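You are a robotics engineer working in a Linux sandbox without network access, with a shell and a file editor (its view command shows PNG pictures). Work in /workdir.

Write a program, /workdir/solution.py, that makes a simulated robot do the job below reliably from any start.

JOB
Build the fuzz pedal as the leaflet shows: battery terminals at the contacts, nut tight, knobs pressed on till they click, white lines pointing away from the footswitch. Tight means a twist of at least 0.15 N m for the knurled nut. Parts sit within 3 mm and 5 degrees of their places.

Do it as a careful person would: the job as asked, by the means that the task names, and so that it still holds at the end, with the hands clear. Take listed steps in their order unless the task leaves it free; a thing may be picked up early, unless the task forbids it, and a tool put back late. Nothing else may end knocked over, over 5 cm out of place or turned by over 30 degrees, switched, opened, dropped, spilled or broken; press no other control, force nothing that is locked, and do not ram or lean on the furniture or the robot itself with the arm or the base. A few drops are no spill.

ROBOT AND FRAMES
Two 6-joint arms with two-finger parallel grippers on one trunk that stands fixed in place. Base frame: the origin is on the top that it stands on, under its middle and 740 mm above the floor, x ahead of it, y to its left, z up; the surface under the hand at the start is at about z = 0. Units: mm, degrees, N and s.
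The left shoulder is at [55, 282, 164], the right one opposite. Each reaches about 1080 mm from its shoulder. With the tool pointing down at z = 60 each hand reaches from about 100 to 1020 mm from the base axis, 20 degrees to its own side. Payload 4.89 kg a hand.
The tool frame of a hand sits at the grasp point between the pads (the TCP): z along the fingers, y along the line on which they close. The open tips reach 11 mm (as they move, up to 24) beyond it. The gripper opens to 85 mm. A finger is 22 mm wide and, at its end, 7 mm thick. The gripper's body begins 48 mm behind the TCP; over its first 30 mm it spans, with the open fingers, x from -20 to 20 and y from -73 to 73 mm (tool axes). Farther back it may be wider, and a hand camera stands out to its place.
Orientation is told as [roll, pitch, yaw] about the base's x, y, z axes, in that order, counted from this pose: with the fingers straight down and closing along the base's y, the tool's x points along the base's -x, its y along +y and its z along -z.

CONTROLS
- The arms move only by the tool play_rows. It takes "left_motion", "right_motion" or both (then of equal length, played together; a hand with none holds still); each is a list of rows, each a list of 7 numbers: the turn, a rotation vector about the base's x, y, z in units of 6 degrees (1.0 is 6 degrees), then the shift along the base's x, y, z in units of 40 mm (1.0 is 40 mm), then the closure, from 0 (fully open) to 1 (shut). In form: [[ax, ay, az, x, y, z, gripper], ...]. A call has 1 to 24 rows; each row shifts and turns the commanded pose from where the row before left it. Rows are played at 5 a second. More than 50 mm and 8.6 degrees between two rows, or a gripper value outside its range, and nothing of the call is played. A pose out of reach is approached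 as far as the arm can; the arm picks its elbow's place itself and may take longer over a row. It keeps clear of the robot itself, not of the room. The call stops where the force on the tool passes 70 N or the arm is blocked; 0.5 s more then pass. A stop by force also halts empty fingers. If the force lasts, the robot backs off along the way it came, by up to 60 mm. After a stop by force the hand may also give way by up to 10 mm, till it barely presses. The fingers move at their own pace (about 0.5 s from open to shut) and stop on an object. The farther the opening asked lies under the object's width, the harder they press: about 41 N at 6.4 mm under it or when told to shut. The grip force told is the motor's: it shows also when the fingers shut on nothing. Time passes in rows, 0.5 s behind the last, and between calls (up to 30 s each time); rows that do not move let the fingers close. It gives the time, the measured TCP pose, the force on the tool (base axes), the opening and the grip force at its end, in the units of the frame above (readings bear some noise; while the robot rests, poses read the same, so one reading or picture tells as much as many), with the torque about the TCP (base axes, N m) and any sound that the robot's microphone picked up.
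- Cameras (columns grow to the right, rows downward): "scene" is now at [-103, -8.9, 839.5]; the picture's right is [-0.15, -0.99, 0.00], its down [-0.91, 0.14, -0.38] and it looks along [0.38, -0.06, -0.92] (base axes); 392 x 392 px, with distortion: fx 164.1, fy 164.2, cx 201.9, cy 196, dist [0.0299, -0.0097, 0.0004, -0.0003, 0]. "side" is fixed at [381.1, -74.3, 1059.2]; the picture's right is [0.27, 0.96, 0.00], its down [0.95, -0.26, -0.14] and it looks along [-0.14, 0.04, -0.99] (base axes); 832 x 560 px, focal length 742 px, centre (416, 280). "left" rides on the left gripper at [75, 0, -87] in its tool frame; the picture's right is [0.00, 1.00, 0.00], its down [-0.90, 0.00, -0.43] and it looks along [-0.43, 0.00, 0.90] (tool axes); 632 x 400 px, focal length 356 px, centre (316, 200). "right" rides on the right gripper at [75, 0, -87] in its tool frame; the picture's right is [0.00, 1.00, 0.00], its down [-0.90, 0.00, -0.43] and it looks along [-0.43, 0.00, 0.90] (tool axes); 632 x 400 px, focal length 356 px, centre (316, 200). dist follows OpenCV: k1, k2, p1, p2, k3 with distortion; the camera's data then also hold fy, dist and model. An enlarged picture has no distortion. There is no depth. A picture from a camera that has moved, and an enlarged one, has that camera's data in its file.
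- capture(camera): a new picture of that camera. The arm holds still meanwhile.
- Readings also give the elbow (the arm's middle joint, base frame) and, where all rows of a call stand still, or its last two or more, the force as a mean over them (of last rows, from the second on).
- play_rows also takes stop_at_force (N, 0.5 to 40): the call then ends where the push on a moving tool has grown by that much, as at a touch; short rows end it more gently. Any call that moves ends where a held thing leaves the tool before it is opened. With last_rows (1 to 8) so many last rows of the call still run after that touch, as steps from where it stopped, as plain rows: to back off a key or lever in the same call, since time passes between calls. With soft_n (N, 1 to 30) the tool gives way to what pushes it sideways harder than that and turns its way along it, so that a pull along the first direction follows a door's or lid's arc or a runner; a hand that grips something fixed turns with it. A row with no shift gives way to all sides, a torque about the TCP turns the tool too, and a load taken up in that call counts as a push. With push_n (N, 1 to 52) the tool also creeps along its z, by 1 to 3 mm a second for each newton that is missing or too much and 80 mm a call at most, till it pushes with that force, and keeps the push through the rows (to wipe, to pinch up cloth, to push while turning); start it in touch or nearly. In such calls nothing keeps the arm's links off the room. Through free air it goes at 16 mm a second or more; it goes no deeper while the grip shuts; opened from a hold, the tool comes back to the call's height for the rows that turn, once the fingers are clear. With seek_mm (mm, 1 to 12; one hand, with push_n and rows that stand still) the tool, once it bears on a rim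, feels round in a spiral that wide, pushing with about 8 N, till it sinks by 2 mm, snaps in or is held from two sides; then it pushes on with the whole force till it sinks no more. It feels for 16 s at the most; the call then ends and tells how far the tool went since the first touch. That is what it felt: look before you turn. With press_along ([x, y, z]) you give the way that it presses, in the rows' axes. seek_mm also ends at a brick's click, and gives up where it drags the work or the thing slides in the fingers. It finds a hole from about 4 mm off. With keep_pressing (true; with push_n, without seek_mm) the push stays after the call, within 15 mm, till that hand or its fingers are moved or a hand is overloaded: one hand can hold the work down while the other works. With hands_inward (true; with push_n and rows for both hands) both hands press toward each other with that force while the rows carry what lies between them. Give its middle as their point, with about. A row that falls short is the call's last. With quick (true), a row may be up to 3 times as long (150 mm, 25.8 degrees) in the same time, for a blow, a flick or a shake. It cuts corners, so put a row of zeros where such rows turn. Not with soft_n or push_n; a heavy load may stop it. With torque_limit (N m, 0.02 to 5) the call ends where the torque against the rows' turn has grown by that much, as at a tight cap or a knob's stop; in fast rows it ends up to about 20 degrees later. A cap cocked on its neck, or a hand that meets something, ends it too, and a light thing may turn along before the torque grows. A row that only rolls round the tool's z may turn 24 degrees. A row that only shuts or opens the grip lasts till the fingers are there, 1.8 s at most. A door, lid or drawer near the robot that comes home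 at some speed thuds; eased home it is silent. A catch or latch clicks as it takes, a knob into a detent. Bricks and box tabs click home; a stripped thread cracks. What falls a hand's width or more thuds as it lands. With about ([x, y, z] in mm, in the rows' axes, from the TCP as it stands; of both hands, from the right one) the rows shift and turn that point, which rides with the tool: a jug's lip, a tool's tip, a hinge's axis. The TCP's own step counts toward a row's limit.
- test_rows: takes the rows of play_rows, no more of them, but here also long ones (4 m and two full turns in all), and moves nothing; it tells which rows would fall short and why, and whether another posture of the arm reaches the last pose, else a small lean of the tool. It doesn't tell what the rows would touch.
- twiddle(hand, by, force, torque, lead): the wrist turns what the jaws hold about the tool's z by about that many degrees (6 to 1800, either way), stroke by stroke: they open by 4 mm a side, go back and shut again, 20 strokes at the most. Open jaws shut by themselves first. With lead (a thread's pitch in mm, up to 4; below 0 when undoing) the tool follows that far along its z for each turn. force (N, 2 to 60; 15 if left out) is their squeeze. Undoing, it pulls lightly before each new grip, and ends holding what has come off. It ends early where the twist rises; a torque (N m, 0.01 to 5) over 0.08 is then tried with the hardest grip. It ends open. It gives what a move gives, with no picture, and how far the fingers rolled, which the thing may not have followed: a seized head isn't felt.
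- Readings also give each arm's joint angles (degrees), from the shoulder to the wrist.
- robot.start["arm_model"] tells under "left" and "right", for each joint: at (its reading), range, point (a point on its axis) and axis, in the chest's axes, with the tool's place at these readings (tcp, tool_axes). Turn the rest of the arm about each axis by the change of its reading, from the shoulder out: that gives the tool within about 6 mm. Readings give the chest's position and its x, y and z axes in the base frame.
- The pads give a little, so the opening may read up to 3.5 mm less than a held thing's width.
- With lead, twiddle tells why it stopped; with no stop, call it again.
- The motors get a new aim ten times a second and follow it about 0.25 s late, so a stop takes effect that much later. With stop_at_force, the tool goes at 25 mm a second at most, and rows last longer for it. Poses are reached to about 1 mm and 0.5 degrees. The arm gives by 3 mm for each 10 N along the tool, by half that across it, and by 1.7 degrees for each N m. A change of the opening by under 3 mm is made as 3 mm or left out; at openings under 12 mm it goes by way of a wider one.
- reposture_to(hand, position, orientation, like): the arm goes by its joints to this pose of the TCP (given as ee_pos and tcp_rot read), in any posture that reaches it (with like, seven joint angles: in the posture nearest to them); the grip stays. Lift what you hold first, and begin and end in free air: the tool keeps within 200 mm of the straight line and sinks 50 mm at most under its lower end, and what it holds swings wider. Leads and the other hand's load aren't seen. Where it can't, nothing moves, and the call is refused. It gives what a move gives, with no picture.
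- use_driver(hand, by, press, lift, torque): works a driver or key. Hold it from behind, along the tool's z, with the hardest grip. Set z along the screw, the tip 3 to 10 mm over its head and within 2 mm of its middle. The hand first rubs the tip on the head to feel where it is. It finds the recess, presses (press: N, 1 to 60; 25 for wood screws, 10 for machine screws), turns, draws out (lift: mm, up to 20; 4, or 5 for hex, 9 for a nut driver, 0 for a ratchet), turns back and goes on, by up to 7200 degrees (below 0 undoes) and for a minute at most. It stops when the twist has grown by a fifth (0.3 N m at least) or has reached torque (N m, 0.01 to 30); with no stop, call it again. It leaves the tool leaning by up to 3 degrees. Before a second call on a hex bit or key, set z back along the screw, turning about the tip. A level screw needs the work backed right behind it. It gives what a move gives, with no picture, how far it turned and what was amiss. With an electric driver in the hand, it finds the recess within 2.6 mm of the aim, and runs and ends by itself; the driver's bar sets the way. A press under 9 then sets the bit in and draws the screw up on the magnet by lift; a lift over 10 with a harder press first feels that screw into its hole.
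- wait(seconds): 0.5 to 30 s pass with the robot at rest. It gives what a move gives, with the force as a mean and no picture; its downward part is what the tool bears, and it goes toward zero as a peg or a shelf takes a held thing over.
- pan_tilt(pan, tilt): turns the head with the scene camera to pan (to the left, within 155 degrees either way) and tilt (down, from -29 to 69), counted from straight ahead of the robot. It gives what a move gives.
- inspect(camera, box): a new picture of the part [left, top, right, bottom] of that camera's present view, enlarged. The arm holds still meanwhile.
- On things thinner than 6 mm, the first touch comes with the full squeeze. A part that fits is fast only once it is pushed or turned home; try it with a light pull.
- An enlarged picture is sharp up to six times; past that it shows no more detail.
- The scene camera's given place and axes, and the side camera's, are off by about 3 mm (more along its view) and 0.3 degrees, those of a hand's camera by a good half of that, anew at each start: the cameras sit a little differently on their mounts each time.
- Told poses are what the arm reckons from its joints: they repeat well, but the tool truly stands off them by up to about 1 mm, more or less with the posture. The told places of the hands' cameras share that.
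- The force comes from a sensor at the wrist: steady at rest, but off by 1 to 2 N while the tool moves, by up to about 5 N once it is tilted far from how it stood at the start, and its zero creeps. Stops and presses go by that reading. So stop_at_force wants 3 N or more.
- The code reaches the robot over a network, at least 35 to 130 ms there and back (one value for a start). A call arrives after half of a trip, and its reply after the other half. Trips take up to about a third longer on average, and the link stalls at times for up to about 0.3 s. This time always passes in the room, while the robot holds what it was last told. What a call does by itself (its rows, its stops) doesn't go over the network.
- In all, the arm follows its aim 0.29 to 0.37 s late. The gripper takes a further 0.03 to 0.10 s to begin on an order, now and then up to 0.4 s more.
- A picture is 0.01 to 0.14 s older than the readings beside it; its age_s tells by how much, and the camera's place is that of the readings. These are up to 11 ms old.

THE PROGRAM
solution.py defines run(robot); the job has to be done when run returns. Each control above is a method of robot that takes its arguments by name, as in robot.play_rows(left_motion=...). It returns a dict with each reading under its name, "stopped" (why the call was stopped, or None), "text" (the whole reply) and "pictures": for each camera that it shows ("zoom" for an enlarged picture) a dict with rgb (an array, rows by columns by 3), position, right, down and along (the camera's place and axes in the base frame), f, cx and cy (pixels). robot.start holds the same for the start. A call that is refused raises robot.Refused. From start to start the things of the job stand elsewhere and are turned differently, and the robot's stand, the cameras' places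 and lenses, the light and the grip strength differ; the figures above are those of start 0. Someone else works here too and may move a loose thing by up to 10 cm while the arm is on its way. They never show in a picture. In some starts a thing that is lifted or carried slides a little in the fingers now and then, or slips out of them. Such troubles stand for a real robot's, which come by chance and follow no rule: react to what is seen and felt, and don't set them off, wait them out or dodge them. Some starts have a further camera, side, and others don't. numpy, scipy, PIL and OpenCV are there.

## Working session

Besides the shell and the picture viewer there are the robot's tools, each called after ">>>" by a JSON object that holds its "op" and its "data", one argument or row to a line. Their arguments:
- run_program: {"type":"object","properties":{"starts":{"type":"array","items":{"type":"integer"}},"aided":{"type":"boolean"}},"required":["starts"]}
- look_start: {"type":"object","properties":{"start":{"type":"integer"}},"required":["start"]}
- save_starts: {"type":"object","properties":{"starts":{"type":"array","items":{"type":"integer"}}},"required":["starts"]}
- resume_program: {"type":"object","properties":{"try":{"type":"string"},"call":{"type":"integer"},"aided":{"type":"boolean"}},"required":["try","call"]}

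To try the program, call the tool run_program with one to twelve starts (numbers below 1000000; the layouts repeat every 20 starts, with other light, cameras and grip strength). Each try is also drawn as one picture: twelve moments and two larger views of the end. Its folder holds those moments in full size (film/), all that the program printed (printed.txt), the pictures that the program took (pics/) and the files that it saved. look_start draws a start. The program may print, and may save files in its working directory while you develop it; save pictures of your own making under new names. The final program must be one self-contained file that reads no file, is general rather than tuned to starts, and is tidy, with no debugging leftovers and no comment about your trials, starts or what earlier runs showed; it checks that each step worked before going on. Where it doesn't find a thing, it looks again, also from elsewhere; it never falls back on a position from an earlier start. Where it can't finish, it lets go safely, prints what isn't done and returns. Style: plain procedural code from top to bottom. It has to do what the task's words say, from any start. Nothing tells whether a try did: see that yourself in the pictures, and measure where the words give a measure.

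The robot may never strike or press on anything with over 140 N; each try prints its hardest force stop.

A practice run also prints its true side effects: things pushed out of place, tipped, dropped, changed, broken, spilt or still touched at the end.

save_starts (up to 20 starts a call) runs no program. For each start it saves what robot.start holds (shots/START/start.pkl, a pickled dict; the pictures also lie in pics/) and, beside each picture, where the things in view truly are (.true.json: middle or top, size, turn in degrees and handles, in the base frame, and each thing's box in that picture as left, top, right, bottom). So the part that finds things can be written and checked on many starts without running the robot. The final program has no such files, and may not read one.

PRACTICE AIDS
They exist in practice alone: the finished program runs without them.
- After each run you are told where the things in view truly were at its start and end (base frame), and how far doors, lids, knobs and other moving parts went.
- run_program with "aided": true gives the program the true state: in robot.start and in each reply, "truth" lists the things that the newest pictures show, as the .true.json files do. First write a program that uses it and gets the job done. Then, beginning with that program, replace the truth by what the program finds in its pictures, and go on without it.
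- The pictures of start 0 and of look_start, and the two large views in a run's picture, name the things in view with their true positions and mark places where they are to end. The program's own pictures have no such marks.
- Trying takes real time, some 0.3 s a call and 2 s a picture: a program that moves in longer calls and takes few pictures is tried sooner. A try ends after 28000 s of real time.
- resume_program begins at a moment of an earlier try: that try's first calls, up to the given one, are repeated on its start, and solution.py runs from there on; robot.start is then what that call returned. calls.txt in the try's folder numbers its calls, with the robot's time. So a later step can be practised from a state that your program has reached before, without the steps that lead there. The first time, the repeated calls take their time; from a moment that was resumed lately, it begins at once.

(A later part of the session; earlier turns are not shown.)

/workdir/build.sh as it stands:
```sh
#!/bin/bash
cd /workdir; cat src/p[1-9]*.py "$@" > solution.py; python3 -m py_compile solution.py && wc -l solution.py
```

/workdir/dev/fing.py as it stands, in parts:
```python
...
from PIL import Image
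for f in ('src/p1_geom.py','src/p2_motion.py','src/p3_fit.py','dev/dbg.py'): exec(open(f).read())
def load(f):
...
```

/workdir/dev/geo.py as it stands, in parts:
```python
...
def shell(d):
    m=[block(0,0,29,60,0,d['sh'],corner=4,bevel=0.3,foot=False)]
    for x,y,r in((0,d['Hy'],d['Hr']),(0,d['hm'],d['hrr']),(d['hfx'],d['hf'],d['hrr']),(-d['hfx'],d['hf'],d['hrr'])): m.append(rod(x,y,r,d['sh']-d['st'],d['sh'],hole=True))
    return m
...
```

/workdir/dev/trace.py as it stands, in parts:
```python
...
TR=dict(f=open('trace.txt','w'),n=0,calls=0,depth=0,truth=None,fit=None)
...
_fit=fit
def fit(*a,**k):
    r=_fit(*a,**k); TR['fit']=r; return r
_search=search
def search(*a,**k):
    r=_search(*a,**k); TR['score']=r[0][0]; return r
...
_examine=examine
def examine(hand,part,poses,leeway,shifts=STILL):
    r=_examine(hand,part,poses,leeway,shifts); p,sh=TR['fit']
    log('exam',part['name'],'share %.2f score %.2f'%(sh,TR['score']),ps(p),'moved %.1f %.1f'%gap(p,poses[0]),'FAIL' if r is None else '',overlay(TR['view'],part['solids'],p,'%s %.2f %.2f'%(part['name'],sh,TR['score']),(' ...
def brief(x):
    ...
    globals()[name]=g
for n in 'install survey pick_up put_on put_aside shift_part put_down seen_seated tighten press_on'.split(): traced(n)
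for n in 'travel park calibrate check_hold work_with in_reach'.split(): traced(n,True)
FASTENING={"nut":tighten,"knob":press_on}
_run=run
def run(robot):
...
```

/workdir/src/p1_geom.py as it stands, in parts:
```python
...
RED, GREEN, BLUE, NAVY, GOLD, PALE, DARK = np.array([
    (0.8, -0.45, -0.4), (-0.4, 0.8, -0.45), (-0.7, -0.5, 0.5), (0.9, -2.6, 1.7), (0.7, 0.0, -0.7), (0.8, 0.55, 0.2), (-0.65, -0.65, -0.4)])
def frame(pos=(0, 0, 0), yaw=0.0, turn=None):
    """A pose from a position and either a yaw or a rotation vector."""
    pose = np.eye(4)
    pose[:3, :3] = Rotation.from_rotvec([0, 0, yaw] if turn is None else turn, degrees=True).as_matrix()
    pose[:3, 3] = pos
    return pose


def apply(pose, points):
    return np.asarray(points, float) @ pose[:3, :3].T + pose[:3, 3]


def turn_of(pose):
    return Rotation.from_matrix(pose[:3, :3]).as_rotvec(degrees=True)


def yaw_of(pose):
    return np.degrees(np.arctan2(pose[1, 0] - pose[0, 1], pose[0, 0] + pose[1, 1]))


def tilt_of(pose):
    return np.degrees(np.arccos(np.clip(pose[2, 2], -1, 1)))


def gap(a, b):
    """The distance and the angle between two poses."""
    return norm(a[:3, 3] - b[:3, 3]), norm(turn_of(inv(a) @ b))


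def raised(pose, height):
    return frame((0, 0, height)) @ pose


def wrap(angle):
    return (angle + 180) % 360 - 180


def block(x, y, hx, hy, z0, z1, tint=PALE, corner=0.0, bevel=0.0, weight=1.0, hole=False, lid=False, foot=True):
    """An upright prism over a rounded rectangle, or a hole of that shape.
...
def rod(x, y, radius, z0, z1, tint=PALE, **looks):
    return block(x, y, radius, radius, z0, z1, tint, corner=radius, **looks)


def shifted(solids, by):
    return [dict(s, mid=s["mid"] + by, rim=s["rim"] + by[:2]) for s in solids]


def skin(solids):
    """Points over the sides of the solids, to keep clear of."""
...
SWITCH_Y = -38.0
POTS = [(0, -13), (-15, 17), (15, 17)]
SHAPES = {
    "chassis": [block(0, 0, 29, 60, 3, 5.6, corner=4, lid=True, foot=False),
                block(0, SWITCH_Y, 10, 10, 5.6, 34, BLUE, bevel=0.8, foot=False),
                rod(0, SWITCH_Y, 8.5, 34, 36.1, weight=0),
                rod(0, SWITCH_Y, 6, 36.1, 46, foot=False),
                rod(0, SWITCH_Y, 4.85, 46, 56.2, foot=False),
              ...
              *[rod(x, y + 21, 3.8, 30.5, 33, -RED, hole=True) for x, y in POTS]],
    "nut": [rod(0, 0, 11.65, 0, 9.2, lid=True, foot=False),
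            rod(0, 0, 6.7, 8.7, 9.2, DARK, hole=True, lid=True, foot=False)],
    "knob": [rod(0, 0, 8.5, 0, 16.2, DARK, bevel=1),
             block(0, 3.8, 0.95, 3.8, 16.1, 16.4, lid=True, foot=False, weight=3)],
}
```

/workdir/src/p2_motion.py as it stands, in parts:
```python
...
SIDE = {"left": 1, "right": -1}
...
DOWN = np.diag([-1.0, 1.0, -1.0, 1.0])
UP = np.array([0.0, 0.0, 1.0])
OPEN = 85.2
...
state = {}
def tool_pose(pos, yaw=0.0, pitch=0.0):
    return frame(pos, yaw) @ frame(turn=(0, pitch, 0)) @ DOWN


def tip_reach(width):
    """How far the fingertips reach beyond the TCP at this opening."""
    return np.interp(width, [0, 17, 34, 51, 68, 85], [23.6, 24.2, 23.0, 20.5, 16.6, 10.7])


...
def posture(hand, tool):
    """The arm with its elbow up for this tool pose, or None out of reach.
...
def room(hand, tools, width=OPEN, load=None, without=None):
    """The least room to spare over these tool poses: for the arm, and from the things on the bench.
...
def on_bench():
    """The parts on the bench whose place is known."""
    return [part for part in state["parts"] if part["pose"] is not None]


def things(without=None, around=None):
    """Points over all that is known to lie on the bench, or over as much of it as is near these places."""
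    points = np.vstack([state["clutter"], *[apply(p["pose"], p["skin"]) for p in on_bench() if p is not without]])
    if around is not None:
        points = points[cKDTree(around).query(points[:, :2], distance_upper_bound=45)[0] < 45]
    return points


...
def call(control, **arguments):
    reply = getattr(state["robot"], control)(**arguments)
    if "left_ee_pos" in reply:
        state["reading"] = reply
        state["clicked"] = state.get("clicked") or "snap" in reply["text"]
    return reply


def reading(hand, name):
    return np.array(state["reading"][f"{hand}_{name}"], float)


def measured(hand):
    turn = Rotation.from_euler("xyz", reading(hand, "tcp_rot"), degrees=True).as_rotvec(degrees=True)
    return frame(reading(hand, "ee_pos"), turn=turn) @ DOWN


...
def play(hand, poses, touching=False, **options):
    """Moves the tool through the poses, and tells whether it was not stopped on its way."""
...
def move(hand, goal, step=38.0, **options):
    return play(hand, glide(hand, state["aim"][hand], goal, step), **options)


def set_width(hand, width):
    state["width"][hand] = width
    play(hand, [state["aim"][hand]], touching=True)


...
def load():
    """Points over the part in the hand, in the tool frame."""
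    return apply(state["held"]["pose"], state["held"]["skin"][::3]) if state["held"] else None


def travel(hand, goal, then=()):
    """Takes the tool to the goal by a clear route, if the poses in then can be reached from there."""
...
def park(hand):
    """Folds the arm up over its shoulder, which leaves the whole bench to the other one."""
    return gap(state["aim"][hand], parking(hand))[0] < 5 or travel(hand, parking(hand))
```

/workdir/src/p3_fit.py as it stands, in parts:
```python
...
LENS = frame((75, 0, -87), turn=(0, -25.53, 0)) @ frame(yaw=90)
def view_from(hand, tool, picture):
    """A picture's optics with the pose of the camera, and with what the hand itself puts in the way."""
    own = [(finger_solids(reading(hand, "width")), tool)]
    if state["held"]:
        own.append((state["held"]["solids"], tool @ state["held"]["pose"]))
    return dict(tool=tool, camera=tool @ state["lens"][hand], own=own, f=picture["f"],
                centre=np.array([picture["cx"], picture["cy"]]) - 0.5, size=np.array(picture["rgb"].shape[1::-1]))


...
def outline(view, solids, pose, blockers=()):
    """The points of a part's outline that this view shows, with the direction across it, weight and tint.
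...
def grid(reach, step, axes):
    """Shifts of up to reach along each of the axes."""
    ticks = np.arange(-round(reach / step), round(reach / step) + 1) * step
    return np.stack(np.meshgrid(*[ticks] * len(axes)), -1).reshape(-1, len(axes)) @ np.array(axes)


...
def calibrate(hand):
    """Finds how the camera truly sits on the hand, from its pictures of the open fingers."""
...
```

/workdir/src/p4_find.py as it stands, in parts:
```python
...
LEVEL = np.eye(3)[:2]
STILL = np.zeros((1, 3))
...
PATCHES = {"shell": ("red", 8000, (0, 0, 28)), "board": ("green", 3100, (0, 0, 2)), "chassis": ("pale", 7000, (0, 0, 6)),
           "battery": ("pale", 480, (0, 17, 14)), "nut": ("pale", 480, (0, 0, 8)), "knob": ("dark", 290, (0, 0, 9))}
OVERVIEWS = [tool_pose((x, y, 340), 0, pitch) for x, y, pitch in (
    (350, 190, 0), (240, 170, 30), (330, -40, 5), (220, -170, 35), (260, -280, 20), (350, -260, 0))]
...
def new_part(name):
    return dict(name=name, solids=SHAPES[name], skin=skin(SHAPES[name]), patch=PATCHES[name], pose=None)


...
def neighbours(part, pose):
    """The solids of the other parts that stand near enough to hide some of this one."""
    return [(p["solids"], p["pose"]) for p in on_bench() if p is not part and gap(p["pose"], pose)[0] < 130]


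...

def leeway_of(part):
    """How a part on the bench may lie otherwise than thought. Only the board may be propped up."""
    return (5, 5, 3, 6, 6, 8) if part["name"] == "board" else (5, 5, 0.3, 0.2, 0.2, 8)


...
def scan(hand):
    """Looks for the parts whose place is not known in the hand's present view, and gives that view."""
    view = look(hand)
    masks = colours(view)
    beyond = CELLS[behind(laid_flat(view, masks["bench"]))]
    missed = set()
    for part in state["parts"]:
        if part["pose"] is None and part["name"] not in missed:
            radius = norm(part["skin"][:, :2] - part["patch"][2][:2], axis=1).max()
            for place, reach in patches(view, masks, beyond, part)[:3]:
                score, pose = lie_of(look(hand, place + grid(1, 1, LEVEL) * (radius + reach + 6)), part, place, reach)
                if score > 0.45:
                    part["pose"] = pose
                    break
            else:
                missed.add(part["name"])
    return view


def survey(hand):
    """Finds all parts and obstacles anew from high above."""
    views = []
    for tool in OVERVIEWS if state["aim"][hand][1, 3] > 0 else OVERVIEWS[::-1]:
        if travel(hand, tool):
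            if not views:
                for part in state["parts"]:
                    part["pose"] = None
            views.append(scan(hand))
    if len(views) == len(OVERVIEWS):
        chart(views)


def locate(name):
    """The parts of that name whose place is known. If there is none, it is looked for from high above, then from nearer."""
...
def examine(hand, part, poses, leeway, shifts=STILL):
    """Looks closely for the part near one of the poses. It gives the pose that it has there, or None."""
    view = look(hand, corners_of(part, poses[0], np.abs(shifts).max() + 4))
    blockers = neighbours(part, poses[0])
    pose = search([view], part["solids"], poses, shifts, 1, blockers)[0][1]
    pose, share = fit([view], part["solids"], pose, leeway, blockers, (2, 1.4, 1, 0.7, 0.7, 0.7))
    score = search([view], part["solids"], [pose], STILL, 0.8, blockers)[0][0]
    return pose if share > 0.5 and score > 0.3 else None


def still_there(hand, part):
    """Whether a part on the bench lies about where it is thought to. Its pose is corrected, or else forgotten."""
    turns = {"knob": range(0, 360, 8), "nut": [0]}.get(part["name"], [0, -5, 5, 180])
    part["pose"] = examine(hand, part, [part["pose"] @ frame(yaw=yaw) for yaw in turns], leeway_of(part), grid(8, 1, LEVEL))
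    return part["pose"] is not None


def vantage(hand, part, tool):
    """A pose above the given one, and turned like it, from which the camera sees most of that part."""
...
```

View /tmp/m.png

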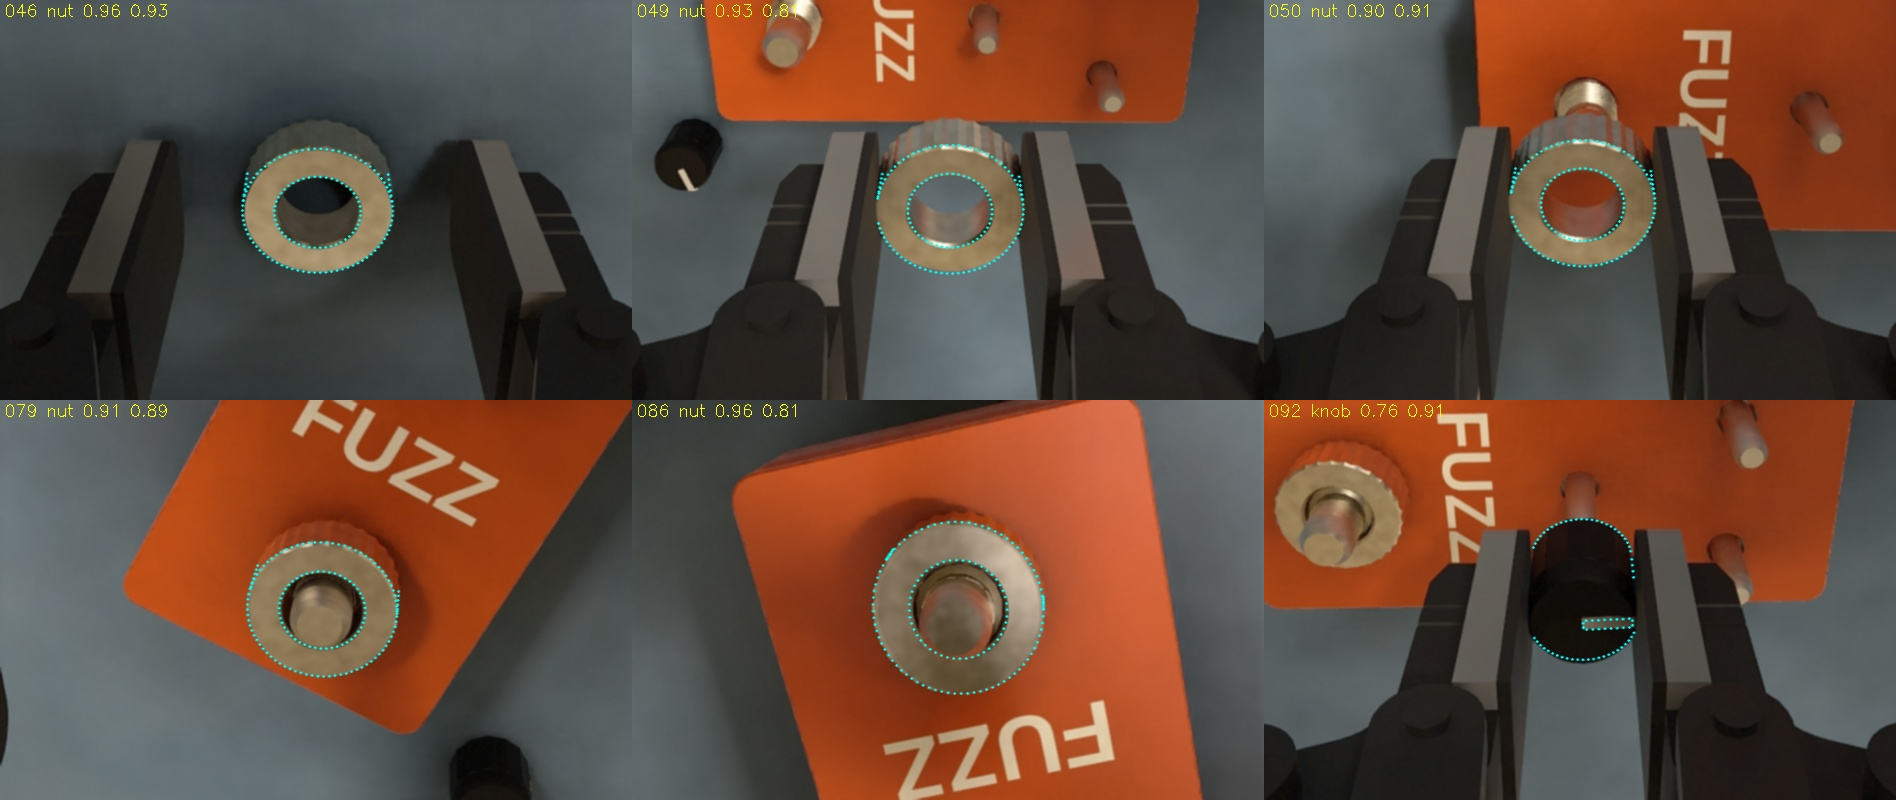

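```bash
cd /workdir && cp -r src src_v1 && python3 - <<'EOF'
import re
def sub(f,a,b,n=1):
    s=open(f).read(); assert s.count(a)>=1,(f,a); open(f,'w').write(s.replace(a,b) if n==0 else s.replace(a,b,n))
sub('src/p1_geom.py','''    "nut": [rod(0, 0, 11.65, 0, 9.2, lid=True, foot=False),''','''    "nut": [rod(0, 0, 11.6, 0, 9.2, lid=True, foot=False),''')
sub('src/p1_geom.py','''    "knob": [rod(0, 0, 8.5, 0, 16.2, DARK, bevel=1),
             block(0, 3.8, 0.95, 3.8, 16.1, 16.4, lid=True, foot=False, weight=3)],''','''    "knob": [rod(0, 0, 8.38, 0, 16.3, DARK, bevel=1),
             block(0, 3.8, 0.95, 3.8, 16.4, 16.7, lid=True, foot=False, weight=3)],''')
sub('src/p2_motion.py','''        state["clicked"] = state.get("clicked") or "snap" in reply["text"]
''','''        state["clicks"] += "snap" in reply["text"]
''')
sub('src/p2_motion.py','''apply(state["held"]["pose"], state["held"]["skin"][::3])''','''apply(state["held"]["in_hand"], state["held"]["skin"][::3])''')
sub('src/p3_fit.py','''tool @ state["held"]["pose"]''','''tool @ state["held"]["in_hand"]''')
sub('src/p4_find.py','''    return dict(name=name, solids=SHAPES[name], skin=skin(SHAPES[name]), patch=PATCHES[name], pose=None)
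''','''    """A part has a pose on the bench if that is known, or else may have one in the hand or a seat on the pedal."""
    return dict(name=name, solids=SHAPES[name], skin=skin(SHAPES[name]), patch=PATCHES[name], pose=None, in_hand=None, seat=None)


def missing():
    """The loose parts whose place is not known."""
    return [part for part in state["parts"] if all(part[key] is None for key in ("pose", "in_hand", "seat"))]
''')
sub('src/p4_find.py','''    for part in state["parts"]:
        if part["pose"] is None and part["name"] not in missed:''','''    for part in missing():
        if part["name"] not in missed:''')
sub('src/p4_find.py','''                if score > 0.45:''','''                if score > 0.5:''')
sub('src/p4_find.py','''    """Finds all parts and obstacles anew from high above."""''','''    """Finds the loose parts and the obstacles anew from high above."""''')
sub('src/p4_find.py','''                for part in state["parts"]:
                    part["pose"] = None
''','''                for part in on_bench():
                    part["pose"] = part["pose"] if part is state["pedal"] else None
''')
sub('src/p4_find.py','''    score = search([view], part["solids"], [pose], STILL, 0.8, blockers)[0][0]
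    return pose if''','''    score = search([view], part["solids"], [pose], STILL, 0.8, blockers)[0][0]
    if part["name"] == "knob":
        line = fit([view], part["solids"][1:], pose, (1, 1, 0.01, 0.01, 0.01, 8), blockers, (0.7, 0.5, 0.4, 0.3))[0]
        pose = pose @ frame(yaw=yaw_of(inv(pose) @ line))
    return pose if''')
sub('src/p4_find.py','''def leeway_of(part):
    """How a part on the bench may lie otherwise than thought. Only the board may be propped up."""
    return (5, 5, 3, 6, 6, 8) if part["name"] == "board" else (5, 5, 0.3, 0.2, 0.2, 8)
''','''def leeway_of(part):
    """How a part on the bench may lie otherwise than thought. Only the board may be propped up."""
    return (5, 5, 3, 6, 6, 8) if part["name"] == "board" else (5, 5, 0.02, 0.02, 0.02, 8)
''')
EOF
cat > src/p5_task.py <<'EOF'


# ---------------------------------------------------------------------------------------------
# Picking up and putting down
# ---------------------------------------------------------------------------------------------

# The ways to take each part: the tool's pose in the part's frame, the part's width there, and how much worse that way is.
GRIPS = {
    "chassis": [(tool_pose((0, SWITCH_Y, 42), yaw), 20, 0) for yaw in (0, 90, 180, -90)],
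    "battery": [(tool_pose((0, 1.8, 27.1), yaw), 26.5, 0) for yaw in (90, -90)]
               + [(tool_pose((0, 0, 31.5), yaw), 51, 9) for yaw in (0, 180)],
    "board": [(tool_pose((0, 17, 35.5), yaw), 36, 0) for yaw in (90, -90)]
             + [(tool_pose((7.5 * s, 2, 35.5), yaw - 26.57 * s), 39.5, 3) for s in (-1, 1) for yaw in (0, 180)],
    "shell": [(tool_pose((0, y, 31), yaw), 58, abs(y) / 4) for y in (0, -20, 20) for yaw in (90, -90)],
    "nut": [(tool_pose((0, 0, 25.6), yaw), 23.5, 0) for yaw in range(0, 360, 20)],
    "knob": [(tool_pose((0, 0, 30.2), yaw), 17, 0) for yaw in range(0, 360, 15)],
}
HOVER = 70.0
SMALL = ("nut", "knob")


def backed(tool, distance):
    return tool @ frame((0, 0, -distance))


def room_at(hand, part, tool, width):
    """The room for the arm and for the fingers on the way to this pose at the part."""
    return room(hand, [tool, backed(tool, 25), backed(tool, HOVER)], width, without=part)


def plans(part, goal):
    """The ways to bring the part to that pose, the best first: hand, grip, the part's width and the jaws' opening."""
    found = []
    for hand in SIDE:
        for grip, width, worse in GRIPS[part["name"]]:
            pick, place = part["pose"] @ grip, goal @ grip
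            arm_place, bench_place = room_at(hand, part, place, width + 6)
            if arm_place < 0 or bench_place < 0:
                continue
            for slack in (20, 12, 6):
                arm_pick, bench_pick = room_at(hand, part, pick, width + slack)
                if arm_pick < -30 or (arm_pick >= 0 and bench_pick > 3):
                    break
            if arm_pick >= 0 and bench_pick > -3:
                roll = max(abs(posture(hand, tool)["roll"]) for tool in (pick, place))
                merit = (min(arm_pick, arm_place, 30) / 5 + 2 * min(bench_pick, 4) + min(bench_place, 4) + slack / 4
                         - worse - max(roll - 100, 0) / 20 - 6 * (hand != state["hand"]))
                found.append((merit, hand, grip, width, width + slack))
    return [plan[1:] for plan in sorted(found, key=lambda plan: -plan[0])]


def work_with(hand):
    """Makes that hand the working one: the other is folded away, and its camera is calibrated once."""
    if hand != state["hand"]:
        set_width(state["hand"], OPEN)
        if not park(state["hand"]):
            return False
        state["hand"] = hand
    if state["lens"][hand] is LENS:
        set_width(hand, OPEN)
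        return any(travel(hand, tool) and calibrate(hand) for tool in OVERVIEWS[::SIDE[hand]])
    return True


def holds(hand):
    return reading(hand, "width") > 8


def let_go(hand, opening):
    """Opens the jaws. The part that they held then counts as missing."""
    if state["held"]:
        state["held"]["in_hand"], state["held"] = None, None
    set_width(hand, opening)


def pick_up(hand, part, grip, width, opening):
    """Takes the part, looking again on the way down, and measures how it sits in the hand."""
    planned = part["pose"]
    set_width(hand, opening)
    if not travel(hand, backed(planned @ grip, HOVER), then=[planned @ grip]) or not still_there(hand, part):
        return False
    if np.any(np.greater(gap(planned, part["pose"]), (6, 12))):
        return False
    aimed = part["pose"]
    down = (move(hand, backed(aimed @ grip, 45)) and move(hand, backed(aimed @ grip, 30), 5, stop_at_force=6)
            and move(hand, aimed @ grip, 3, stop_at_force=6))
    if down and still_there(hand, part) and gap(aimed, part["pose"])[0] < 2.5:
        set_width(hand, 0)
        if abs(reading(hand, "width") - width) < 4.5:
            pose = examine(hand, part, [part["pose"]], leeway_of(part), grid(3, 1, LEVEL))
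            if pose is not None:
                part["pose"], part["in_hand"], state["held"] = None, inv(measured(hand)) @ pose, part
                move(hand, raised(state["aim"][hand], 12), 4)
                return True
        set_width(hand, opening)
    move(hand, backed(state["aim"][hand], HOVER))
    return False


def leeway_aloft(part):
    """How a held or mounted part may sit otherwise than thought. One picture tells no more than a small one's height."""
    return (0.1, 0.1, 3, 0.1, 0.1, 4) if part["name"] in SMALL else (1, 1, 3, 2, 2, 3)


def check_hold(hand):
    """Whether the part is still in the hand. If it has slid in the fingers, its pose there is corrected."""
    part, tool = state["held"], measured(hand)
    if not holds(hand):
        return False
    leans = [0] if part["name"] in SMALL else [0, -4, 4, -8, 8]
    poses = [tool @ frame(part["in_hand"][:3, 3], turn=(0, lean, 0)) @ frame(turn=turn_of(part["in_hand"])) for lean in leans]
    pose = examine(hand, part, poses, leeway_aloft(part), grid(8, 1, [tool[:3, 2]]))
    if pose is not None and np.any(np.greater(gap(tool @ part["in_hand"], pose), (1.2, 2.0))):
        part["in_hand"] = inv(tool) @ pose
    return pose is not None


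def push_down(hand, force, poses, **options):
    """Presses with that force through the poses, then eases off. It gives the readings under the push."""
    play(hand, poses, touching=True, push_n=force, **options)
    pressed = state["reading"]
    state["aim"][hand] = raised(measured(hand), -0.4 * max(reading(hand, "contact_force")[2], 0))
    play(hand, [raised(measured(hand), 0.3)], touching=True)
    return pressed


def rise(hand, height):
    """Lifts the tool off what it has touched."""
    move(hand, raised(state["aim"][hand], height), touching=True)
    state["aim"][hand] = measured(hand)


def free_spots():
    """Places on the bench that both hands reach, those with most room around them first."""
    spots = grid(90, 30, LEVEL) + (300, 0, 0)
    points = np.vstack([things(), state["leaflets"].data[::7]])
    spare = cKDTree(points[:, :2]).query(spots[:, :2])[0]
    return spots[np.argsort(-spare)][:4]


def set_down(hand, depth):
    """Lowers the held part by that much at most, till it stands on something, and lets go of it."""
    part = state["held"]
    if holds(hand):
        move(hand, raised(state["aim"][hand], -depth), 2, stop_at_force=4, touching=True)
    if holds(hand):
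        pose = measured(hand) @ part["in_hand"]
        part["pose"] = frame((*pose[:2, 3], 0), yaw_of(pose))
    let_go(hand, min(max(reading(hand, "width") + 16, 40), OPEN))
    rise(hand, HOVER)


def put_down(hand, goal):
    """Sets the held part down on the bench at that pose."""
    tool = goal @ inv(state["held"]["in_hand"])
    if travel(hand, raised(tool, 16), then=[tool]):
        set_down(hand, 22)


def put_aside(hand):
    """Frees the hand by setting its part down at a free spot."""
    if not holds(hand):
        let_go(hand, 50)
    for spot in free_spots():
        for turn in (0, 60, -60):
            if state["held"]:
                put_down(hand, frame(spot, yaw_of(measured(hand) @ state["held"]["in_hand"]) + turn))


def shift_part(part, yaw):
    """Brings a part to a free spot, turned as near to that yaw as a hand can."""
    for spot in free_spots():
        for turn in (0, 45, -45, 90, -90, 135, -135, 180):
            for hand, *grip in plans(part, frame(spot, yaw + turn))[:1]:
                if work_with(hand) and pick_up(hand, part, *grip):
                    put_down(hand, frame(spot, yaw + turn))
                    put_aside(hand)
                return


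# ---------------------------------------------------------------------------------------------
# The pedal
# ---------------------------------------------------------------------------------------------

STEPS = [("battery", frame((0, 19, 5.6))), ("board", frame((0, 21, 24.6))), ("shell", frame((0, 0, 5.6))),
         ("nut", frame((0, SWITCH_Y, 38.6))), *[("knob", frame((x, y + 21, 41.3))) for x, y in POTS]]

# How far above its seat a part is still clear of the pedal, and how far above it comes to rest before it is fastened.
HEIGHTS = {"battery": (14, 0), "board": (10, 0), "shell": (57, 0), "nut": (24, 5.3), "knob": (17, 0.8)}
NUT_GAP = 18.0


def mount(part, seat):
    """Counts the part as a piece of the pedal on that seat, or as missing if seat is None."""
    part["pose"], part["seat"] = None, seat
    solids, patch = SHAPES["chassis"], PATCHES["chassis"]
    for name in ("battery", "board", "shell", "nut", "knob"):
        for piece in state["parts"]:
            if piece["name"] == name and piece["seat"] is not None:
                if name == "shell":
                    solids = [s for s in solids if s["mid"][2] + s["half"][2] > 39]
                if name in ("board", "shell"):
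                    patch = (*piece["patch"][:2], apply(piece["seat"], piece["patch"][2]))
                solids = solids + shifted(piece["solids"], piece["seat"][:3, 3])
    state["pedal"].update(solids=solids, skin=skin(solids), patch=patch)


def see_pedal(hand, tool):
    """Measures the pedal's pose with the hand turned as given, after finding it again if it has been moved."""
    pedal = state["pedal"]
    return any(locate("chassis") and travel(hand, vantage(hand, pedal, tool)) and still_there(hand, pedal) for _ in range(3))


def put_on(hand, seat):
    """Lowers the held part onto its seat and lets go of it there."""
    part, pedal = state["held"], state["pedal"]
    clear, rest = HEIGHTS[part["name"]]

    def seated_tool(miss=(0, 0)):
        return pedal["pose"] @ seat @ frame((*miss, 0)) @ inv(part["in_hand"])

    for attempt, miss in enumerate(((0, 0), (0, 0), (0.8, 0), (-0.8, 0), (0, 0.8), (0, -0.8))):
        if attempt < 2 and not (see_pedal(hand, seated_tool()) and check_hold(hand)):
            return False
        if not travel(hand, raised(seated_tool(), clear + 6), then=[seated_tool()]) or not check_hold(hand):
            return False
        closer = examine(hand, pedal, [pedal["pose"]], (0.3, 0.3, 0.02, 0.02, 0.02, 0.3))
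        if closer is not None:
            pedal["pose"] = closer
        elif attempt == 0:
            continue
        tool = seated_tool(miss)
        move(hand, raised(tool, clear))
        touched = not move(hand, raised(tool, -4), 1.5, stop_at_force=4, touching=True)
        if not holds(hand):
            return False
        if touched and measured(hand)[2, 3] - tool[2, 3] < rest + 2.5:
            if part["name"] not in SMALL:
                push_down(hand, 10, [state["aim"][hand]] * 6)
            let_go(hand, reading(hand, "width") + 8)
            rise(hand, 35)
            set_width(hand, OPEN)
            return True
        rise(hand, tool[2, 3] + clear + 6 - state["aim"][hand][2, 3])
    return False


def sits(hand, part, seat, turn_allowed):
    """Whether the part is seen to sit on that seat. It then counts as a piece of the pedal, and else as loose."""
    mount(part, seat)
    found = see_pedal(hand, state["aim"][hand])
    mount(part, None)
    if not found:
        return False
    place = state["pedal"]["pose"] @ seat
    turns = range(0, 360, 8) if part["name"] == "knob" else [0]
    shifts = grid(3, 1, [UP] if part["name"] in SMALL else np.eye(3))
    part["pose"] = examine(hand, part, [place @ frame(yaw=yaw) for yaw in turns], leeway_aloft(part), shifts)
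    if part["pose"] is None:
        return False
    off = inv(place) @ part["pose"]
    if norm(off[:2, 3]) > 2.5 or abs(off[2, 3]) > 2.5 or tilt_of(off) > 4.5 or abs(yaw_of(off)) > turn_allowed:
        return False
    mount(part, seat)
    return True


def on_nut(seat, yaw, height):
    """The tool's pose with its fingertips on top of the nut, when that stands so high above its seat."""
    return tool_pose(apply(state["pedal"]["pose"] @ seat, (0, 0, height + 9.2 + tip_reach(NUT_GAP))), yaw)


def free_turn(hand, seat):
    """The yaws, in clockwise order, of the widest turn that the hand can make on the nut."""
    arm = posture(hand, on_nut(seat, 0, 0))
    widest, stretch = [], []
    for yaw in np.arange(150, -151, -10) + (arm["heading"] if arm else 0):
        clear = room(hand, [on_nut(seat, yaw, 0), on_nut(seat, yaw, 30)], NUT_GAP)[0] > 2
        stretch = stretch + [yaw] if clear else []
        widest = max(widest, stretch, key=len)
    return widest[:29]


def over_nut(hand, nut, seat, yaw, height):
    """Measures the pedal anew and brings the fingertips to just above the nut."""
    mount(nut, raised(seat, height))
    rise(hand, 25)
    return any(see_pedal(hand, on_nut(seat, yaw, height)) and travel(hand, on_nut(seat, yaw, 22))
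               and move(hand, on_nut(seat, yaw, height + 3), 3, stop_at_force=4) for _ in range(2))


def run_down(hand, nut, seat, yaws):
    """Spins the nut down its thread, stroke by stroke, till it bears on the shell."""
    sweep, height = yaws[0] - yaws[-1], HEIGHTS["nut"][1]
    angles = np.linspace(0, sweep, int(sweep / 14.01) + 2)[1:]
    for stroke in range(int(4000 / sweep)):
        if stroke % 3 == 0 and not over_nut(hand, nut, seat, yaws[0], height):
            return False
        move(hand, on_nut(seat, yaws[0], height + 3))
        start = state["aim"][hand]
        pressed = push_down(hand, 23, [start] * 4 + [start @ frame(yaw=angle) for angle in angles], torque_limit=0.1)
        height = np.clip(pressed[hand + "_ee_pos"][2] - on_nut(seat, 0, 0)[2, 3], 0, HEIGHTS["nut"][1])
        rise(hand, 4)
        if pressed["stopped"] and height < 1.8:
            return True
    return False


def tighten(hand, nut, seat):
    """Screws the nut down and tight with the two fingertips pressed on its top, either side of the button.

    The push holds the pedal still, and lets the fingers twist harder than a grip on the nut's rim would.
    """
    yaws = free_turn(hand, seat)
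    set_width(hand, NUT_GAP)
    if len(yaws) < 4 or not run_down(hand, nut, seat, yaws):
        return False
    # Under a hard push the tool creeps away from its shoulder, so the fingers' width is set along that way.
    outward = on_nut(seat, 0, 0)[:2, 3] - (60, 420 * SIDE[hand])
    yaw = min(yaws[:-3], key=lambda yaw: abs(wrap(2 * (yaw - 15 - np.degrees(np.arctan2(outward[1], outward[0]))))))
    twists = []
    for step, push in enumerate((32, 40, 48, 48, 48, 48, 48, 48)):
        if step % 4 == 0 and not over_nut(hand, nut, seat, yaw, 0):
            return False
        move(hand, on_nut(seat, yaw, 3))
        start, idle = state["aim"][hand], reading(hand, "ft_torque")[2]
        pressed = push_down(hand, push, [start] * 6 + [start @ frame(yaw=min(2 * k, 30)) for k in range(1, 19)])
        twists.append(pressed[hand + "_ft_torque"][2] - idle - 0.003 * push)
        rise(hand, 4)
        if step >= 3 and max(twists) > 0.19:
            break
    rise(hand, 30)
    set_width(hand, OPEN)
    return max(twists) > 0.15


def press_on(hand, knob, seat):
    """Presses the knob down with the shut fingers till it clicks."""
    top = apply(state["pedal"]["pose"] @ seat, (0, 0, 16.5 + tip_reach(0)))
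    above, clicks = tool_pose(top + 4 * UP, yaw_of(state["aim"][hand] @ DOWN)), state["clicks"]
    set_width(hand, 0)
    if travel(hand, raised(above, 14)) and move(hand, above, 3, stop_at_force=4):
        for force in (24, 32, 42):
            if state["clicks"] == clicks:
                push_down(hand, force, [state["aim"][hand]] * 10)
    rise(hand, 30)
    set_width(hand, OPEN)
    return state["clicks"] > clicks


def bring(name, seat):
    """One try to lay a part of that name on its seat. It gives the part that it went for, and whether that sits there."""
    pedal = state["pedal"]
    ways = [(part, plan) for part in locate(name) for plan in plans(part, pedal["pose"] @ seat)[:1]]
    if not ways:
        part = locate(name)[0]
        shift_part(part, yaw_of(pedal["pose"]))
        return part, False
    part, (hand, *grip) = min(ways, key=lambda way: (way[0]["pose"][2, 3] < 20, way[1][0] != state["hand"],
                                                     gap(way[0]["pose"], pedal["pose"])[0]))
    if not work_with(hand) or not pick_up(hand, part, *grip):
        return part, False
    if not put_on(hand, seat):
        put_aside(hand)
        return part, False
    return part, sits(hand, part, raised(seat, HEIGHTS[name][1]), {"nut": 180, "knob": 2.5}.get(name, 4))


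def install(name, seat):
    """Brings a part of that name onto its seat and fastens it. A try that fails is followed by a new look and another."""
    for _ in range(12):
        if state["held"] or not locate(name) or not locate("chassis") or not locate(name):
            return False
        part, placed_well = bring(name, seat)
        if placed_well:
            fasten = {"nut": tighten, "knob": press_on}.get(name)
            return fasten is None or (fasten(state["hand"], part, seat)
                                      and sits(state["hand"], part, seat, 180 if name == "nut" else 5))
        if part["pose"] is None:
            survey(state["hand"])
    return False


def begin(robot):
    """Lifts both hands clear of the leaflets, folds the right one away and surveys the bench with the left."""
    parts = [new_part(name) for name in (*PATCHES, "knob", "knob")]
    state.update(robot=robot, reading=robot.start, optics=robot.start["pictures"], hand="right", held=None, clicks=0,
                 parts=parts, pedal=parts[list(PATCHES).index("chassis")], clutter=np.zeros((0, 3)),
                 leaflets=cKDTree([(2000, 0, 0)]), lens=dict.fromkeys(SIDE, LENS), width=dict.fromkeys(SIDE, OPEN))
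    state["aim"] = {hand: measured(hand) for hand in SIDE}
    for hand, tool in list(state["aim"].items()):
        move(hand, raised(tool, max(0, 345 - tool[2, 3])))
    if not work_with("left"):
        return False
    survey("left")
    return True


def finish(hand):
    """Sets down whatever is still held, and takes the hand up and away."""
    if state["held"]:
        put_aside(hand)
    if state["held"]:
        set_down(hand, state["aim"][hand][2, 3] - 20)
    if not travel(hand, OVERVIEWS[2]):
        rise(hand, max(0, 160 - state["aim"][hand][2, 3]))


def run(robot):
    left_to_do = list(STEPS)
    try:
        if begin(robot):
            while left_to_do and install(*left_to_do[0]):
                left_to_do.pop(0)
    except robot.Refused as refusal:
        print("The robot refused a call:", refusal)
    finish(state["hand"])
    print("Not done: " + ", ".join(name for name, _ in left_to_do) + "." if left_to_do else "The pedal is built.")
EOF
python3 - <<'EOF'
s=open('/workdir/dev/trace.py').read()
s=s.replace("'install survey pick_up put_on put_aside shift_part put_down seen_seated tighten press_on'","'install survey pick_up put_on put_aside shift_part put_down sits tighten press_on'")
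s=s.replace('FASTENING={"nut":tighten,"knob":press_on}\n','')
s=s.replace("'travel park calibrate check_hold work_with in_reach'","'travel park calibrate check_hold work_with in_reach over_nut run_down see_pedal'")
s=s.replace("r=_examine(hand,part,poses,leeway,shifts); p,sh=TR['fit']","TR['fits']=[]; r=_examine(hand,part,poses,leeway,shifts); p,sh=TR['fits'][0]; p=p if r is None else r")
s=s.replace("r=_fit(*a,**k); TR['fit']=r; return r","r=_fit(*a,**k); TR.setdefault('fits',[]).append(r); return r")
s=s.replace("'moved %.1f %.1f'%gap(p,poses[0])","'n%d'%len(outline(TR['view'],part['solids'],p,neighbours(part,p))[0]),'held' if part is state['held'] else '','moved %.1f %.1f'%gap(p,poses[0])")
open('/workdir/dev/trace.py','w').write(s)
EOF
./build.sh dev/trace.py; python3 -m pyflakes src/p5_task.py 2>/dev/null | head -0
```

```text
1350 solution.py
```

>>> {"op": "run_program", "data": {
  "starts": [40,41,42],
  "aided": true
}}

```text
start 40: the program ran to its end; ended at 508 s after 380 calls; force stops 0; side effects: none; picture: runs/024_start40/film.png
truly, at the start (base frame, mm): pedal chassis middle [277.0, -37.0, 29.0], turned -11.0 degrees; block battery middle [227.0, 186.0, 9.0], turned 108.0 degrees; circuit board middle [384.0, 74.0, 15.0], turned -56.0 degrees; pedal shell middle [137.0, 34.0, 16.0], turned -29.0 degrees; knurled nut middle [404.0, 171.0, 5.0], turned 60.0 degrees; pointer knob middle [108.0, -238.0, 8.0], turned 43.0 degrees; pointer knob middle [210.0, -210.0, 8.0], turned 67.0 degrees; pointer knob middle [317.0, -127.0, 8.0], turned -83.0 degrees; pedal leaflet middle [564.0, -8.0, 133.0], turned -89.0 degrees; pickup cover middle [328.0, 420.0, 10.0], turned -87.0 degrees; board rest middle [253.0, 95.0, 8.0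], turned -90.0 degrees; pickup leaflet middle [577.0, 610.0, 133.0], turned -90.0 degrees; steel pole middle [243.0, 360.0, 17.0], turned -90.0 degrees
truly, at the end (base frame, mm): pedal chassis middle [280.0, -39.0, 29.0], turned -10.0 degrees; block battery middle [284.0, -18.0, 15.0], turned -10.0 degrees; circuit board middle [284.0, -19.0, 40.0], turned -10.0 degrees; pedal shell middle [281.0, -39.0, 22.0], turned -11.0 degrees; knurled nut middle [273.0, -76.0, 43.0], turned 30.0 degrees; pointer knob middle [110.0, -168.0, 8.0], turned 42.0 degrees; pointer knob middle [272.0, 1.0, 50.0], turned -11.0 degrees; pointer knob middle [282.0, -31.0, 50.0], turned -10.0 degrees; pedal leaflet middle [564.0, -8.0, 133.0], turned -89.0 degrees; board rest middle [253.0, 95.0, 8.0], turned -90.0 degrees
Not done: knob.
calls 380 clock 508 cpu 212 real 740

start 41: the program ran to its end; ended at 552 s after 435 calls; force stops 1, the hardest at 70 N; side effects: none; picture: runs/024_start41/film.png
truly, at the start (base frame, mm): pedal chassis middle [217.0, -62.0, 29.0], turned -146.0 degrees; block battery middle [161.0, 146.0, 9.0], turned -68.0 degrees; circuit board middle [327.0, 163.0, 15.0], turned -133.0 degrees; pedal shell middle [415.0, -75.0, 16.0], turned -29.0 degrees; knurled nut middle [417.0, 37.0, 5.0], turned -118.0 degrees; pointer knob middle [196.0, -315.0, 8.0], turned -154.0 degrees; pointer knob middle [417.0, -223.0, 8.0], turned 58.0 degrees; pointer knob middle [234.0, -170.0, 8.0], turned 164.0 degrees; pedal leaflet middle [624.0, -132.0, 133.0], turned -89.0 degrees; pickup cover middle [378.0, 370.0, 10.0], turned -87.0 degrees; board rest middle [303.0, 45.0, 8.0], turned -90.0 degrees
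truly, at the end (base frame, mm): pedal chassis middle [219.0, -65.0, 29.0], turned -148.0 degrees; block battery middle [229.0, -83.0, 15.0], turned -148.0 degrees; circuit board middle [230.0, -84.0, 40.0], turned -148.0 degrees; pedal shell middle [218.0, -65.0, 22.0], turned -149.0 degrees; knurled nut middle [199.0, -33.0, 43.0], turned 74.0 degrees; pointer knob middle [226.0, -106.0, 50.0], turned -148.0 degrees; pointer knob middle [251.0, -90.0, 50.0], turned -147.0 degrees; pointer knob middle [223.0, -73.0, 50.0], turned -149.0 degrees; board rest middle [303.0, 45.0, 8.0], turned -90.0 degrees; pedal leaflet middle [624.0, -132.0, 133.0], turned -89.0 degrees
The pedal is built.
calls 435 clock 552 cpu 35 real 613

start 42: the program ran to its end; ended at 391 s after 374 calls; force stops 0; side effects: none; picture: runs/024_start42/film.png
truly, at the start (base frame, mm): pedal chassis middle [449.0, 113.0, 29.0], turned -160.0 degrees; block battery middle [333.0, 178.0, 9.0], turned -79.0 degrees; circuit board middle [220.0, -89.0, 22.0], turned 131.0 degrees; pedal shell middle [362.0, -332.0, 16.0], turned -169.0 degrees; knurled nut middle [357.0, 55.0, 5.0], turned 7.0 degrees; pointer knob middle [223.0, -352.0, 8.0], turned -62.0 degrees; pointer knob middle [248.0, -223.0, 8.0], turned 22.0 degrees; pointer knob middle [301.0, -185.0, 8.0], turned -15.0 degrees; pedal leaflet middle [631.0, -75.0, 133.0], turned -89.0 degrees; pickup cover middle [378.0, 370.0, 10.0], turned -87.0 degrees; steel pole middle [293.0, 310.0, 17.0], turned -90.0 degrees; steel pole middle [293.0, 340.0, 17.0], turned -90.0 degrees; steel pole middle [293.0, 370.0, 17.0], turned -90.0 degrees; steel pole middle [253.0, 310.0, 17.0], turned -90.0 degrees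; steel pole middle [253.0, 340.0, 17.0], turned -90.0 degrees; pickup leaflet middle [626.0, 560.0, 133.0], turned -90.0 degrees
truly, at the end (base frame, mm): pedal chassis middle [448.0, 114.0, 29.0], turned -160.0 degrees; block battery middle [456.0, 95.0, 15.0], turned -160.0 degrees; circuit board middle [456.0, 95.0, 40.0], turned -160.0 degrees; pedal shell middle [449.0, 115.0, 22.0], turned -160.0 degrees; knurled nut middle [390.0, -91.0, 5.0], turned -145.0 degrees; pointer knob middle [223.0, -352.0, 8.0], turned -62.0 degrees; pointer knob middle [248.0, -223.0, 8.0], turned 22.0 degrees; pointer knob middle [301.0, -185.0, 8.0], turned -15.0 degrees; board rest middle [262.0, -29.0, 8.0], turned -54.0 degrees; pedal leaflet middle [631.0, -75.0, 133.0], turned -89.0 degrees
Not done: nut, knob, knob, knob.
calls 374 clock 391 cpu 30 real 412
```

```bash
cd /workdir; ls -d runs/* | tail -3
```

```text
runs/024_start40
runs/024_start41
runs/024_start42
```

```bash
cd /workdir; nproc; sed -n '/install knob/,$p' runs/024_start40/trace.txt | cut -c1-175
```

```text
2
270 > install knob (0.0 8.0 41.3|0.0 t0.0) t=374
270  > pick_up left knob (0.0 0.0 30.2|0.0 t0.0) 17 37 t=374
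274   exam knob share 0.99 score 0.89 (317.7 -128.9 -0.0|-83.9 t0.0) n98  moved 1.2 1.9  v067 err [ 0.7 -1.9  0.2] -0.9 tt0
276   . l 3 stop=6 (318.2 -128.9 60.6|-83.8 t0.1) F [-0.7, -0.2, 1.1] Tz -0.02 w 36.9 0.1  
277   . l 11 stop=6 (318.4 -129.0 30.1|-83.8 t0.1) F [-0.7, 0.4, 0.9] Tz 0.0 w 36.9 0.2  
278   exam knob share 0.99 score 0.87 (317.9 -128.7 -0.0|-81.5 t0.0) n98  moved 0.3 2.4  v068 err [ 0.9 -1.7  0.2] 1.5 tt0
280   exam knob share 0.97 score 0.89 (318.3 -128.6 -0.0|-83.3 t0.0) n70  moved 0.4 1.8  v069 err [ 0.3 -1.6  0.2] -0.3 tt0
281  > put_on left (0.0 8.0 41.3|0.0 t0.0) t=387
284   exam chassis share 0.80 score 0.81 (281.5 -39.2 0.1|-10.7 t0.0) n471  moved 1.1 0.3  v070 err [ 1.5 -0.2  0.1] -0.7 tt0
285   exam knob share 1.00 score 0.91 (280.7 -39.5 105.0|-11.6 t0.3) n70 held moved 0.1 1.0  v071 err [ 0.6 -0.6  0.3] -1.6 tt0
288   exam knob share 1.00 score 0.91 (282.6 -31.0 65.0|-10.8 t0.2) n70 held moved 0.0 0.2  v072 err [ 0.6 -1.   0.3] -0.8 tt0
289   exam chassis share 0.84 score 0.77 (281.5 -39.3 0.1|-10.7 t0.0) n408  moved 0.1 0.0  v073 err [ 1.5 -0.3  0.1] -0.7 tt0
291   . l 14 stop=4 (283.5 -31.4 72.9|-11.1 t0.3) F [-0.8, -0.4, 1.6] Tz -0.01 w 16.7 32.6 STOP stopped in row 13 (left hand): the force on the tool changed 
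294  > sits left knob (0.0 8.0 42.1|0.0 t0.0) 2.5 t=400
297   exam chassis share 0.78 score 0.81 (281.7 -39.3 0.1|-10.8 t0.0) n530  moved 0.2 0.1  v074 err [ 1.7 -0.3  0.1] -0.8 tt0
298   exam knob share 1.00 score 0.90 (283.2 -31.5 42.2|-10.6 t0.0) n98  moved 0.0 0.2  v075 err [ 1.2 -0.5 -0.5] -0.6 tt0
298  > press_on left knob (0.0 8.0 41.3|0.0 t0.0) t=401
302   . l 5 stop=4 (283.1 -31.3 85.7|-11.1 t0.2) F [-0.4, -0.3, 1.1] Tz -0.02 w 0.0 26.1  
303   . l 10 push=24 (283.3 -32.0 81.8|-11.1 t0.2) F [-5.5, 5.6, 24.7] Tz -0.02 w 0.0 22.7  heard: snap
306  > sits left knob (0.0 8.0 41.3|0.0 t0.0) 5 t=411
309   exam chassis share 0.83 score 0.83 (281.5 -39.4 0.1|-10.6 t0.0) n530  moved 0.3 0.2  v076 err [ 1.5 -0.4  0.1] -0.6 tt0
310   exam knob share 0.96 score 0.90 (282.9 -31.7 41.6|-10.3 t0.0) n98  moved 0.2 0.3  v077 err [ 0.9 -0.7 -0.2] -0.3 tt0
310 > install knob (-15.0 38.0 41.3|0.0 t0.0) t=412
310  > pick_up left knob (0.0 0.0 30.2|-135.0 t0.0) 17 37 t=412
314   exam knob share 0.99 score 0.84 (210.2 -211.2 -0.0|67.7 t0.0) n98  moved 0.9 1.5  v078 err [ 0.2 -1.2  0.2] 0.7 tt0
316   . l 4 stop=6 (210.3 -211.2 59.4|-67.4 t0.4) F [-1.0, -0.7, 0.7] Tz -0.03 w 36.9 0.0  
317   . l 10 stop=6 (210.6 -211.8 29.4|-67.4 t0.3) F [-0.8, -0.8, 1.4] Tz -0.02 w 36.9 0.0  
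318   exam knob share 0.94 score 0.84 (210.4 -211.2 -0.0|67.7 t0.0) n98  moved 0.1 0.1  v079 err [ 0.4 -1.2  0.2] 0.7 tt0
320   exam knob share 0.97 score 0.84 (210.3 -211.2 -0.0|67.1 t0.0) n70  moved 0.0 0.6  v080 err [ 0.3 -1.2  0.2] 0.1 tt0
321  > put_on left (-15.0 38.0 41.3|0.0 t0.0) t=426
324   exam chassis share 0.74 score 0.78 (280.6 -40.2 0.1|-10.6 t0.0) n511  moved 1.2 0.0  v081 err [ 0.6 -1.2  0.1] -0.6 tt0
325   exam knob share 1.00 score 0.87 (261.5 -53.2 105.2|-10.6 t0.1) n69 held moved 0.0 0.3  v082 err [ 0.5 -1.2  0.4] 0.4 tt0
328   exam knob share 0.99 score 0.83 (272.6 0.4 64.5|-11.3 t0.1) n69 held moved 0.0 0.4  v083 err [-0.4 -0.6 -0.3] -0.3 tt0
329   exam chassis share 0.86 score 0.76 (280.3 -39.9 0.1|-10.5 t0.0) n205  moved 0.4 0.1  v084 err [ 0.3 -0.9  0.1] -0.5 tt0
331   . l 14 stop=4 (271.8 -0.3 72.4|-144.9 t0.3) F [-0.7, 0.1, 2.1] Tz 0.0 w 16.7 32.7 STOP stopped in row 13 (left hand): the force on the tool changed 
334  > sits left knob (-15.0 38.0 42.1|0.0 t0.0) 2.5 t=439
337   exam chassis share 0.65 score 0.84 (280.4 -40.1 0.1|-10.2 t0.0) n576  moved 0.3 0.3  v085 err [ 0.4 -1.1  0.1] -0.2 tt0
338   exam knob share 0.99 score 0.89 (272.3 -0.2 42.0|-9.7 t0.0) n98  moved 0.2 0.5  v086 err [ 0.3 -1.2 -0.8] 1.3 tt0
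338  > press_on left knob (-15.0 38.0 41.3|0.0 t0.0) t=440
342   . l 5 stop=4 (273.0 -0.3 85.5|-144.9 t0.2) F [-1.1, -0.2, 1.0] Tz 0.0 w 0.0 25.9  
343   . l 10 push=24 (273.0 -0.2 81.8|-144.9 t0.2) F [-4.9, 4.4, 25.2] Tz -0.01 w 0.0 23.0  heard: snap
346  > sits left knob (-15.0 38.0 41.3|0.0 t0.0) 5 t=451
349   exam chassis share 0.70 score 0.84 (280.4 -40.0 0.1|-10.2 t0.0) n577  moved 0.1 0.0  v087 err [ 0.4 -1.   0.1] -0.2 tt0
350   exam knob share 0.99 score 0.89 (272.3 -0.0 41.7|-10.0 t0.0) n98  moved 0.4 0.2  v088 err [ 0.3 -1.  -0. ] 1.0 tt0
350 > install knob (15.0 38.0 41.3|0.0 t0.0) t=453
350  > pick_up left knob (0.0 0.0 30.2|-150.0 t0.0) 17 37 t=453
354   exam knob share 0.97 score 0.81 (107.9 -239.4 -0.0|43.6 t0.0) n98  moved 2.0 0.0  v089 err [-0.1 -1.4  0.2] 0.6 tt0
356   . l 3 stop=6 (108.5 -238.8 59.7|-106.8 t0.3) F [-0.7, -0.3, 1.0] Tz -0.02 w 37.2 0.1  
357   . l 10 stop=6 (107.5 -239.5 30.1|-106.3 t0.0) F [-0.5, -0.4, 0.6] Tz -0.02 w 37.2 0.0  
358   exam knob share 0.50 score 0.19 (99.2 -236.0 -0.0|73.6 t0.0) n98  moved 9.3 30.0 FAIL v090 err [-10.8 -68.    0.2] 31.6 tt0
359  < pick_up = False
359  > survey left t=464
362   whole v091
363   lie knob 0.56 (303.9 -57.9 -0.0|-39.4 t0.0) v092 err [ 21.9 -26.9 -41.8] -29.4 tt0
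366   whole v093
369   whole v094
372   whole v095
375   whole v096
378   whole v097
378  > shift_part knob -10.161018945910834 t=476
378  > shift_part knob -10.161018945910834 t=476
378  > shift_part knob -10.161018945910834 t=476
378  > shift_part knob -10.161018945910834 t=476
378  > shift_part knob -10.161018945910834 t=476
378  > shift_part knob -10.161018945910834 t=476
378  > shift_part knob -10.161018945910834 t=476
378  > shift_part knob -10.161018945910834 t=476
378  > shift_part knob -10.161018945910834 t=476
378  > shift_part knob -10.161018945910834 t=476
378  > shift_part knob -10.161018945910834 t=476
378 < install = False
```

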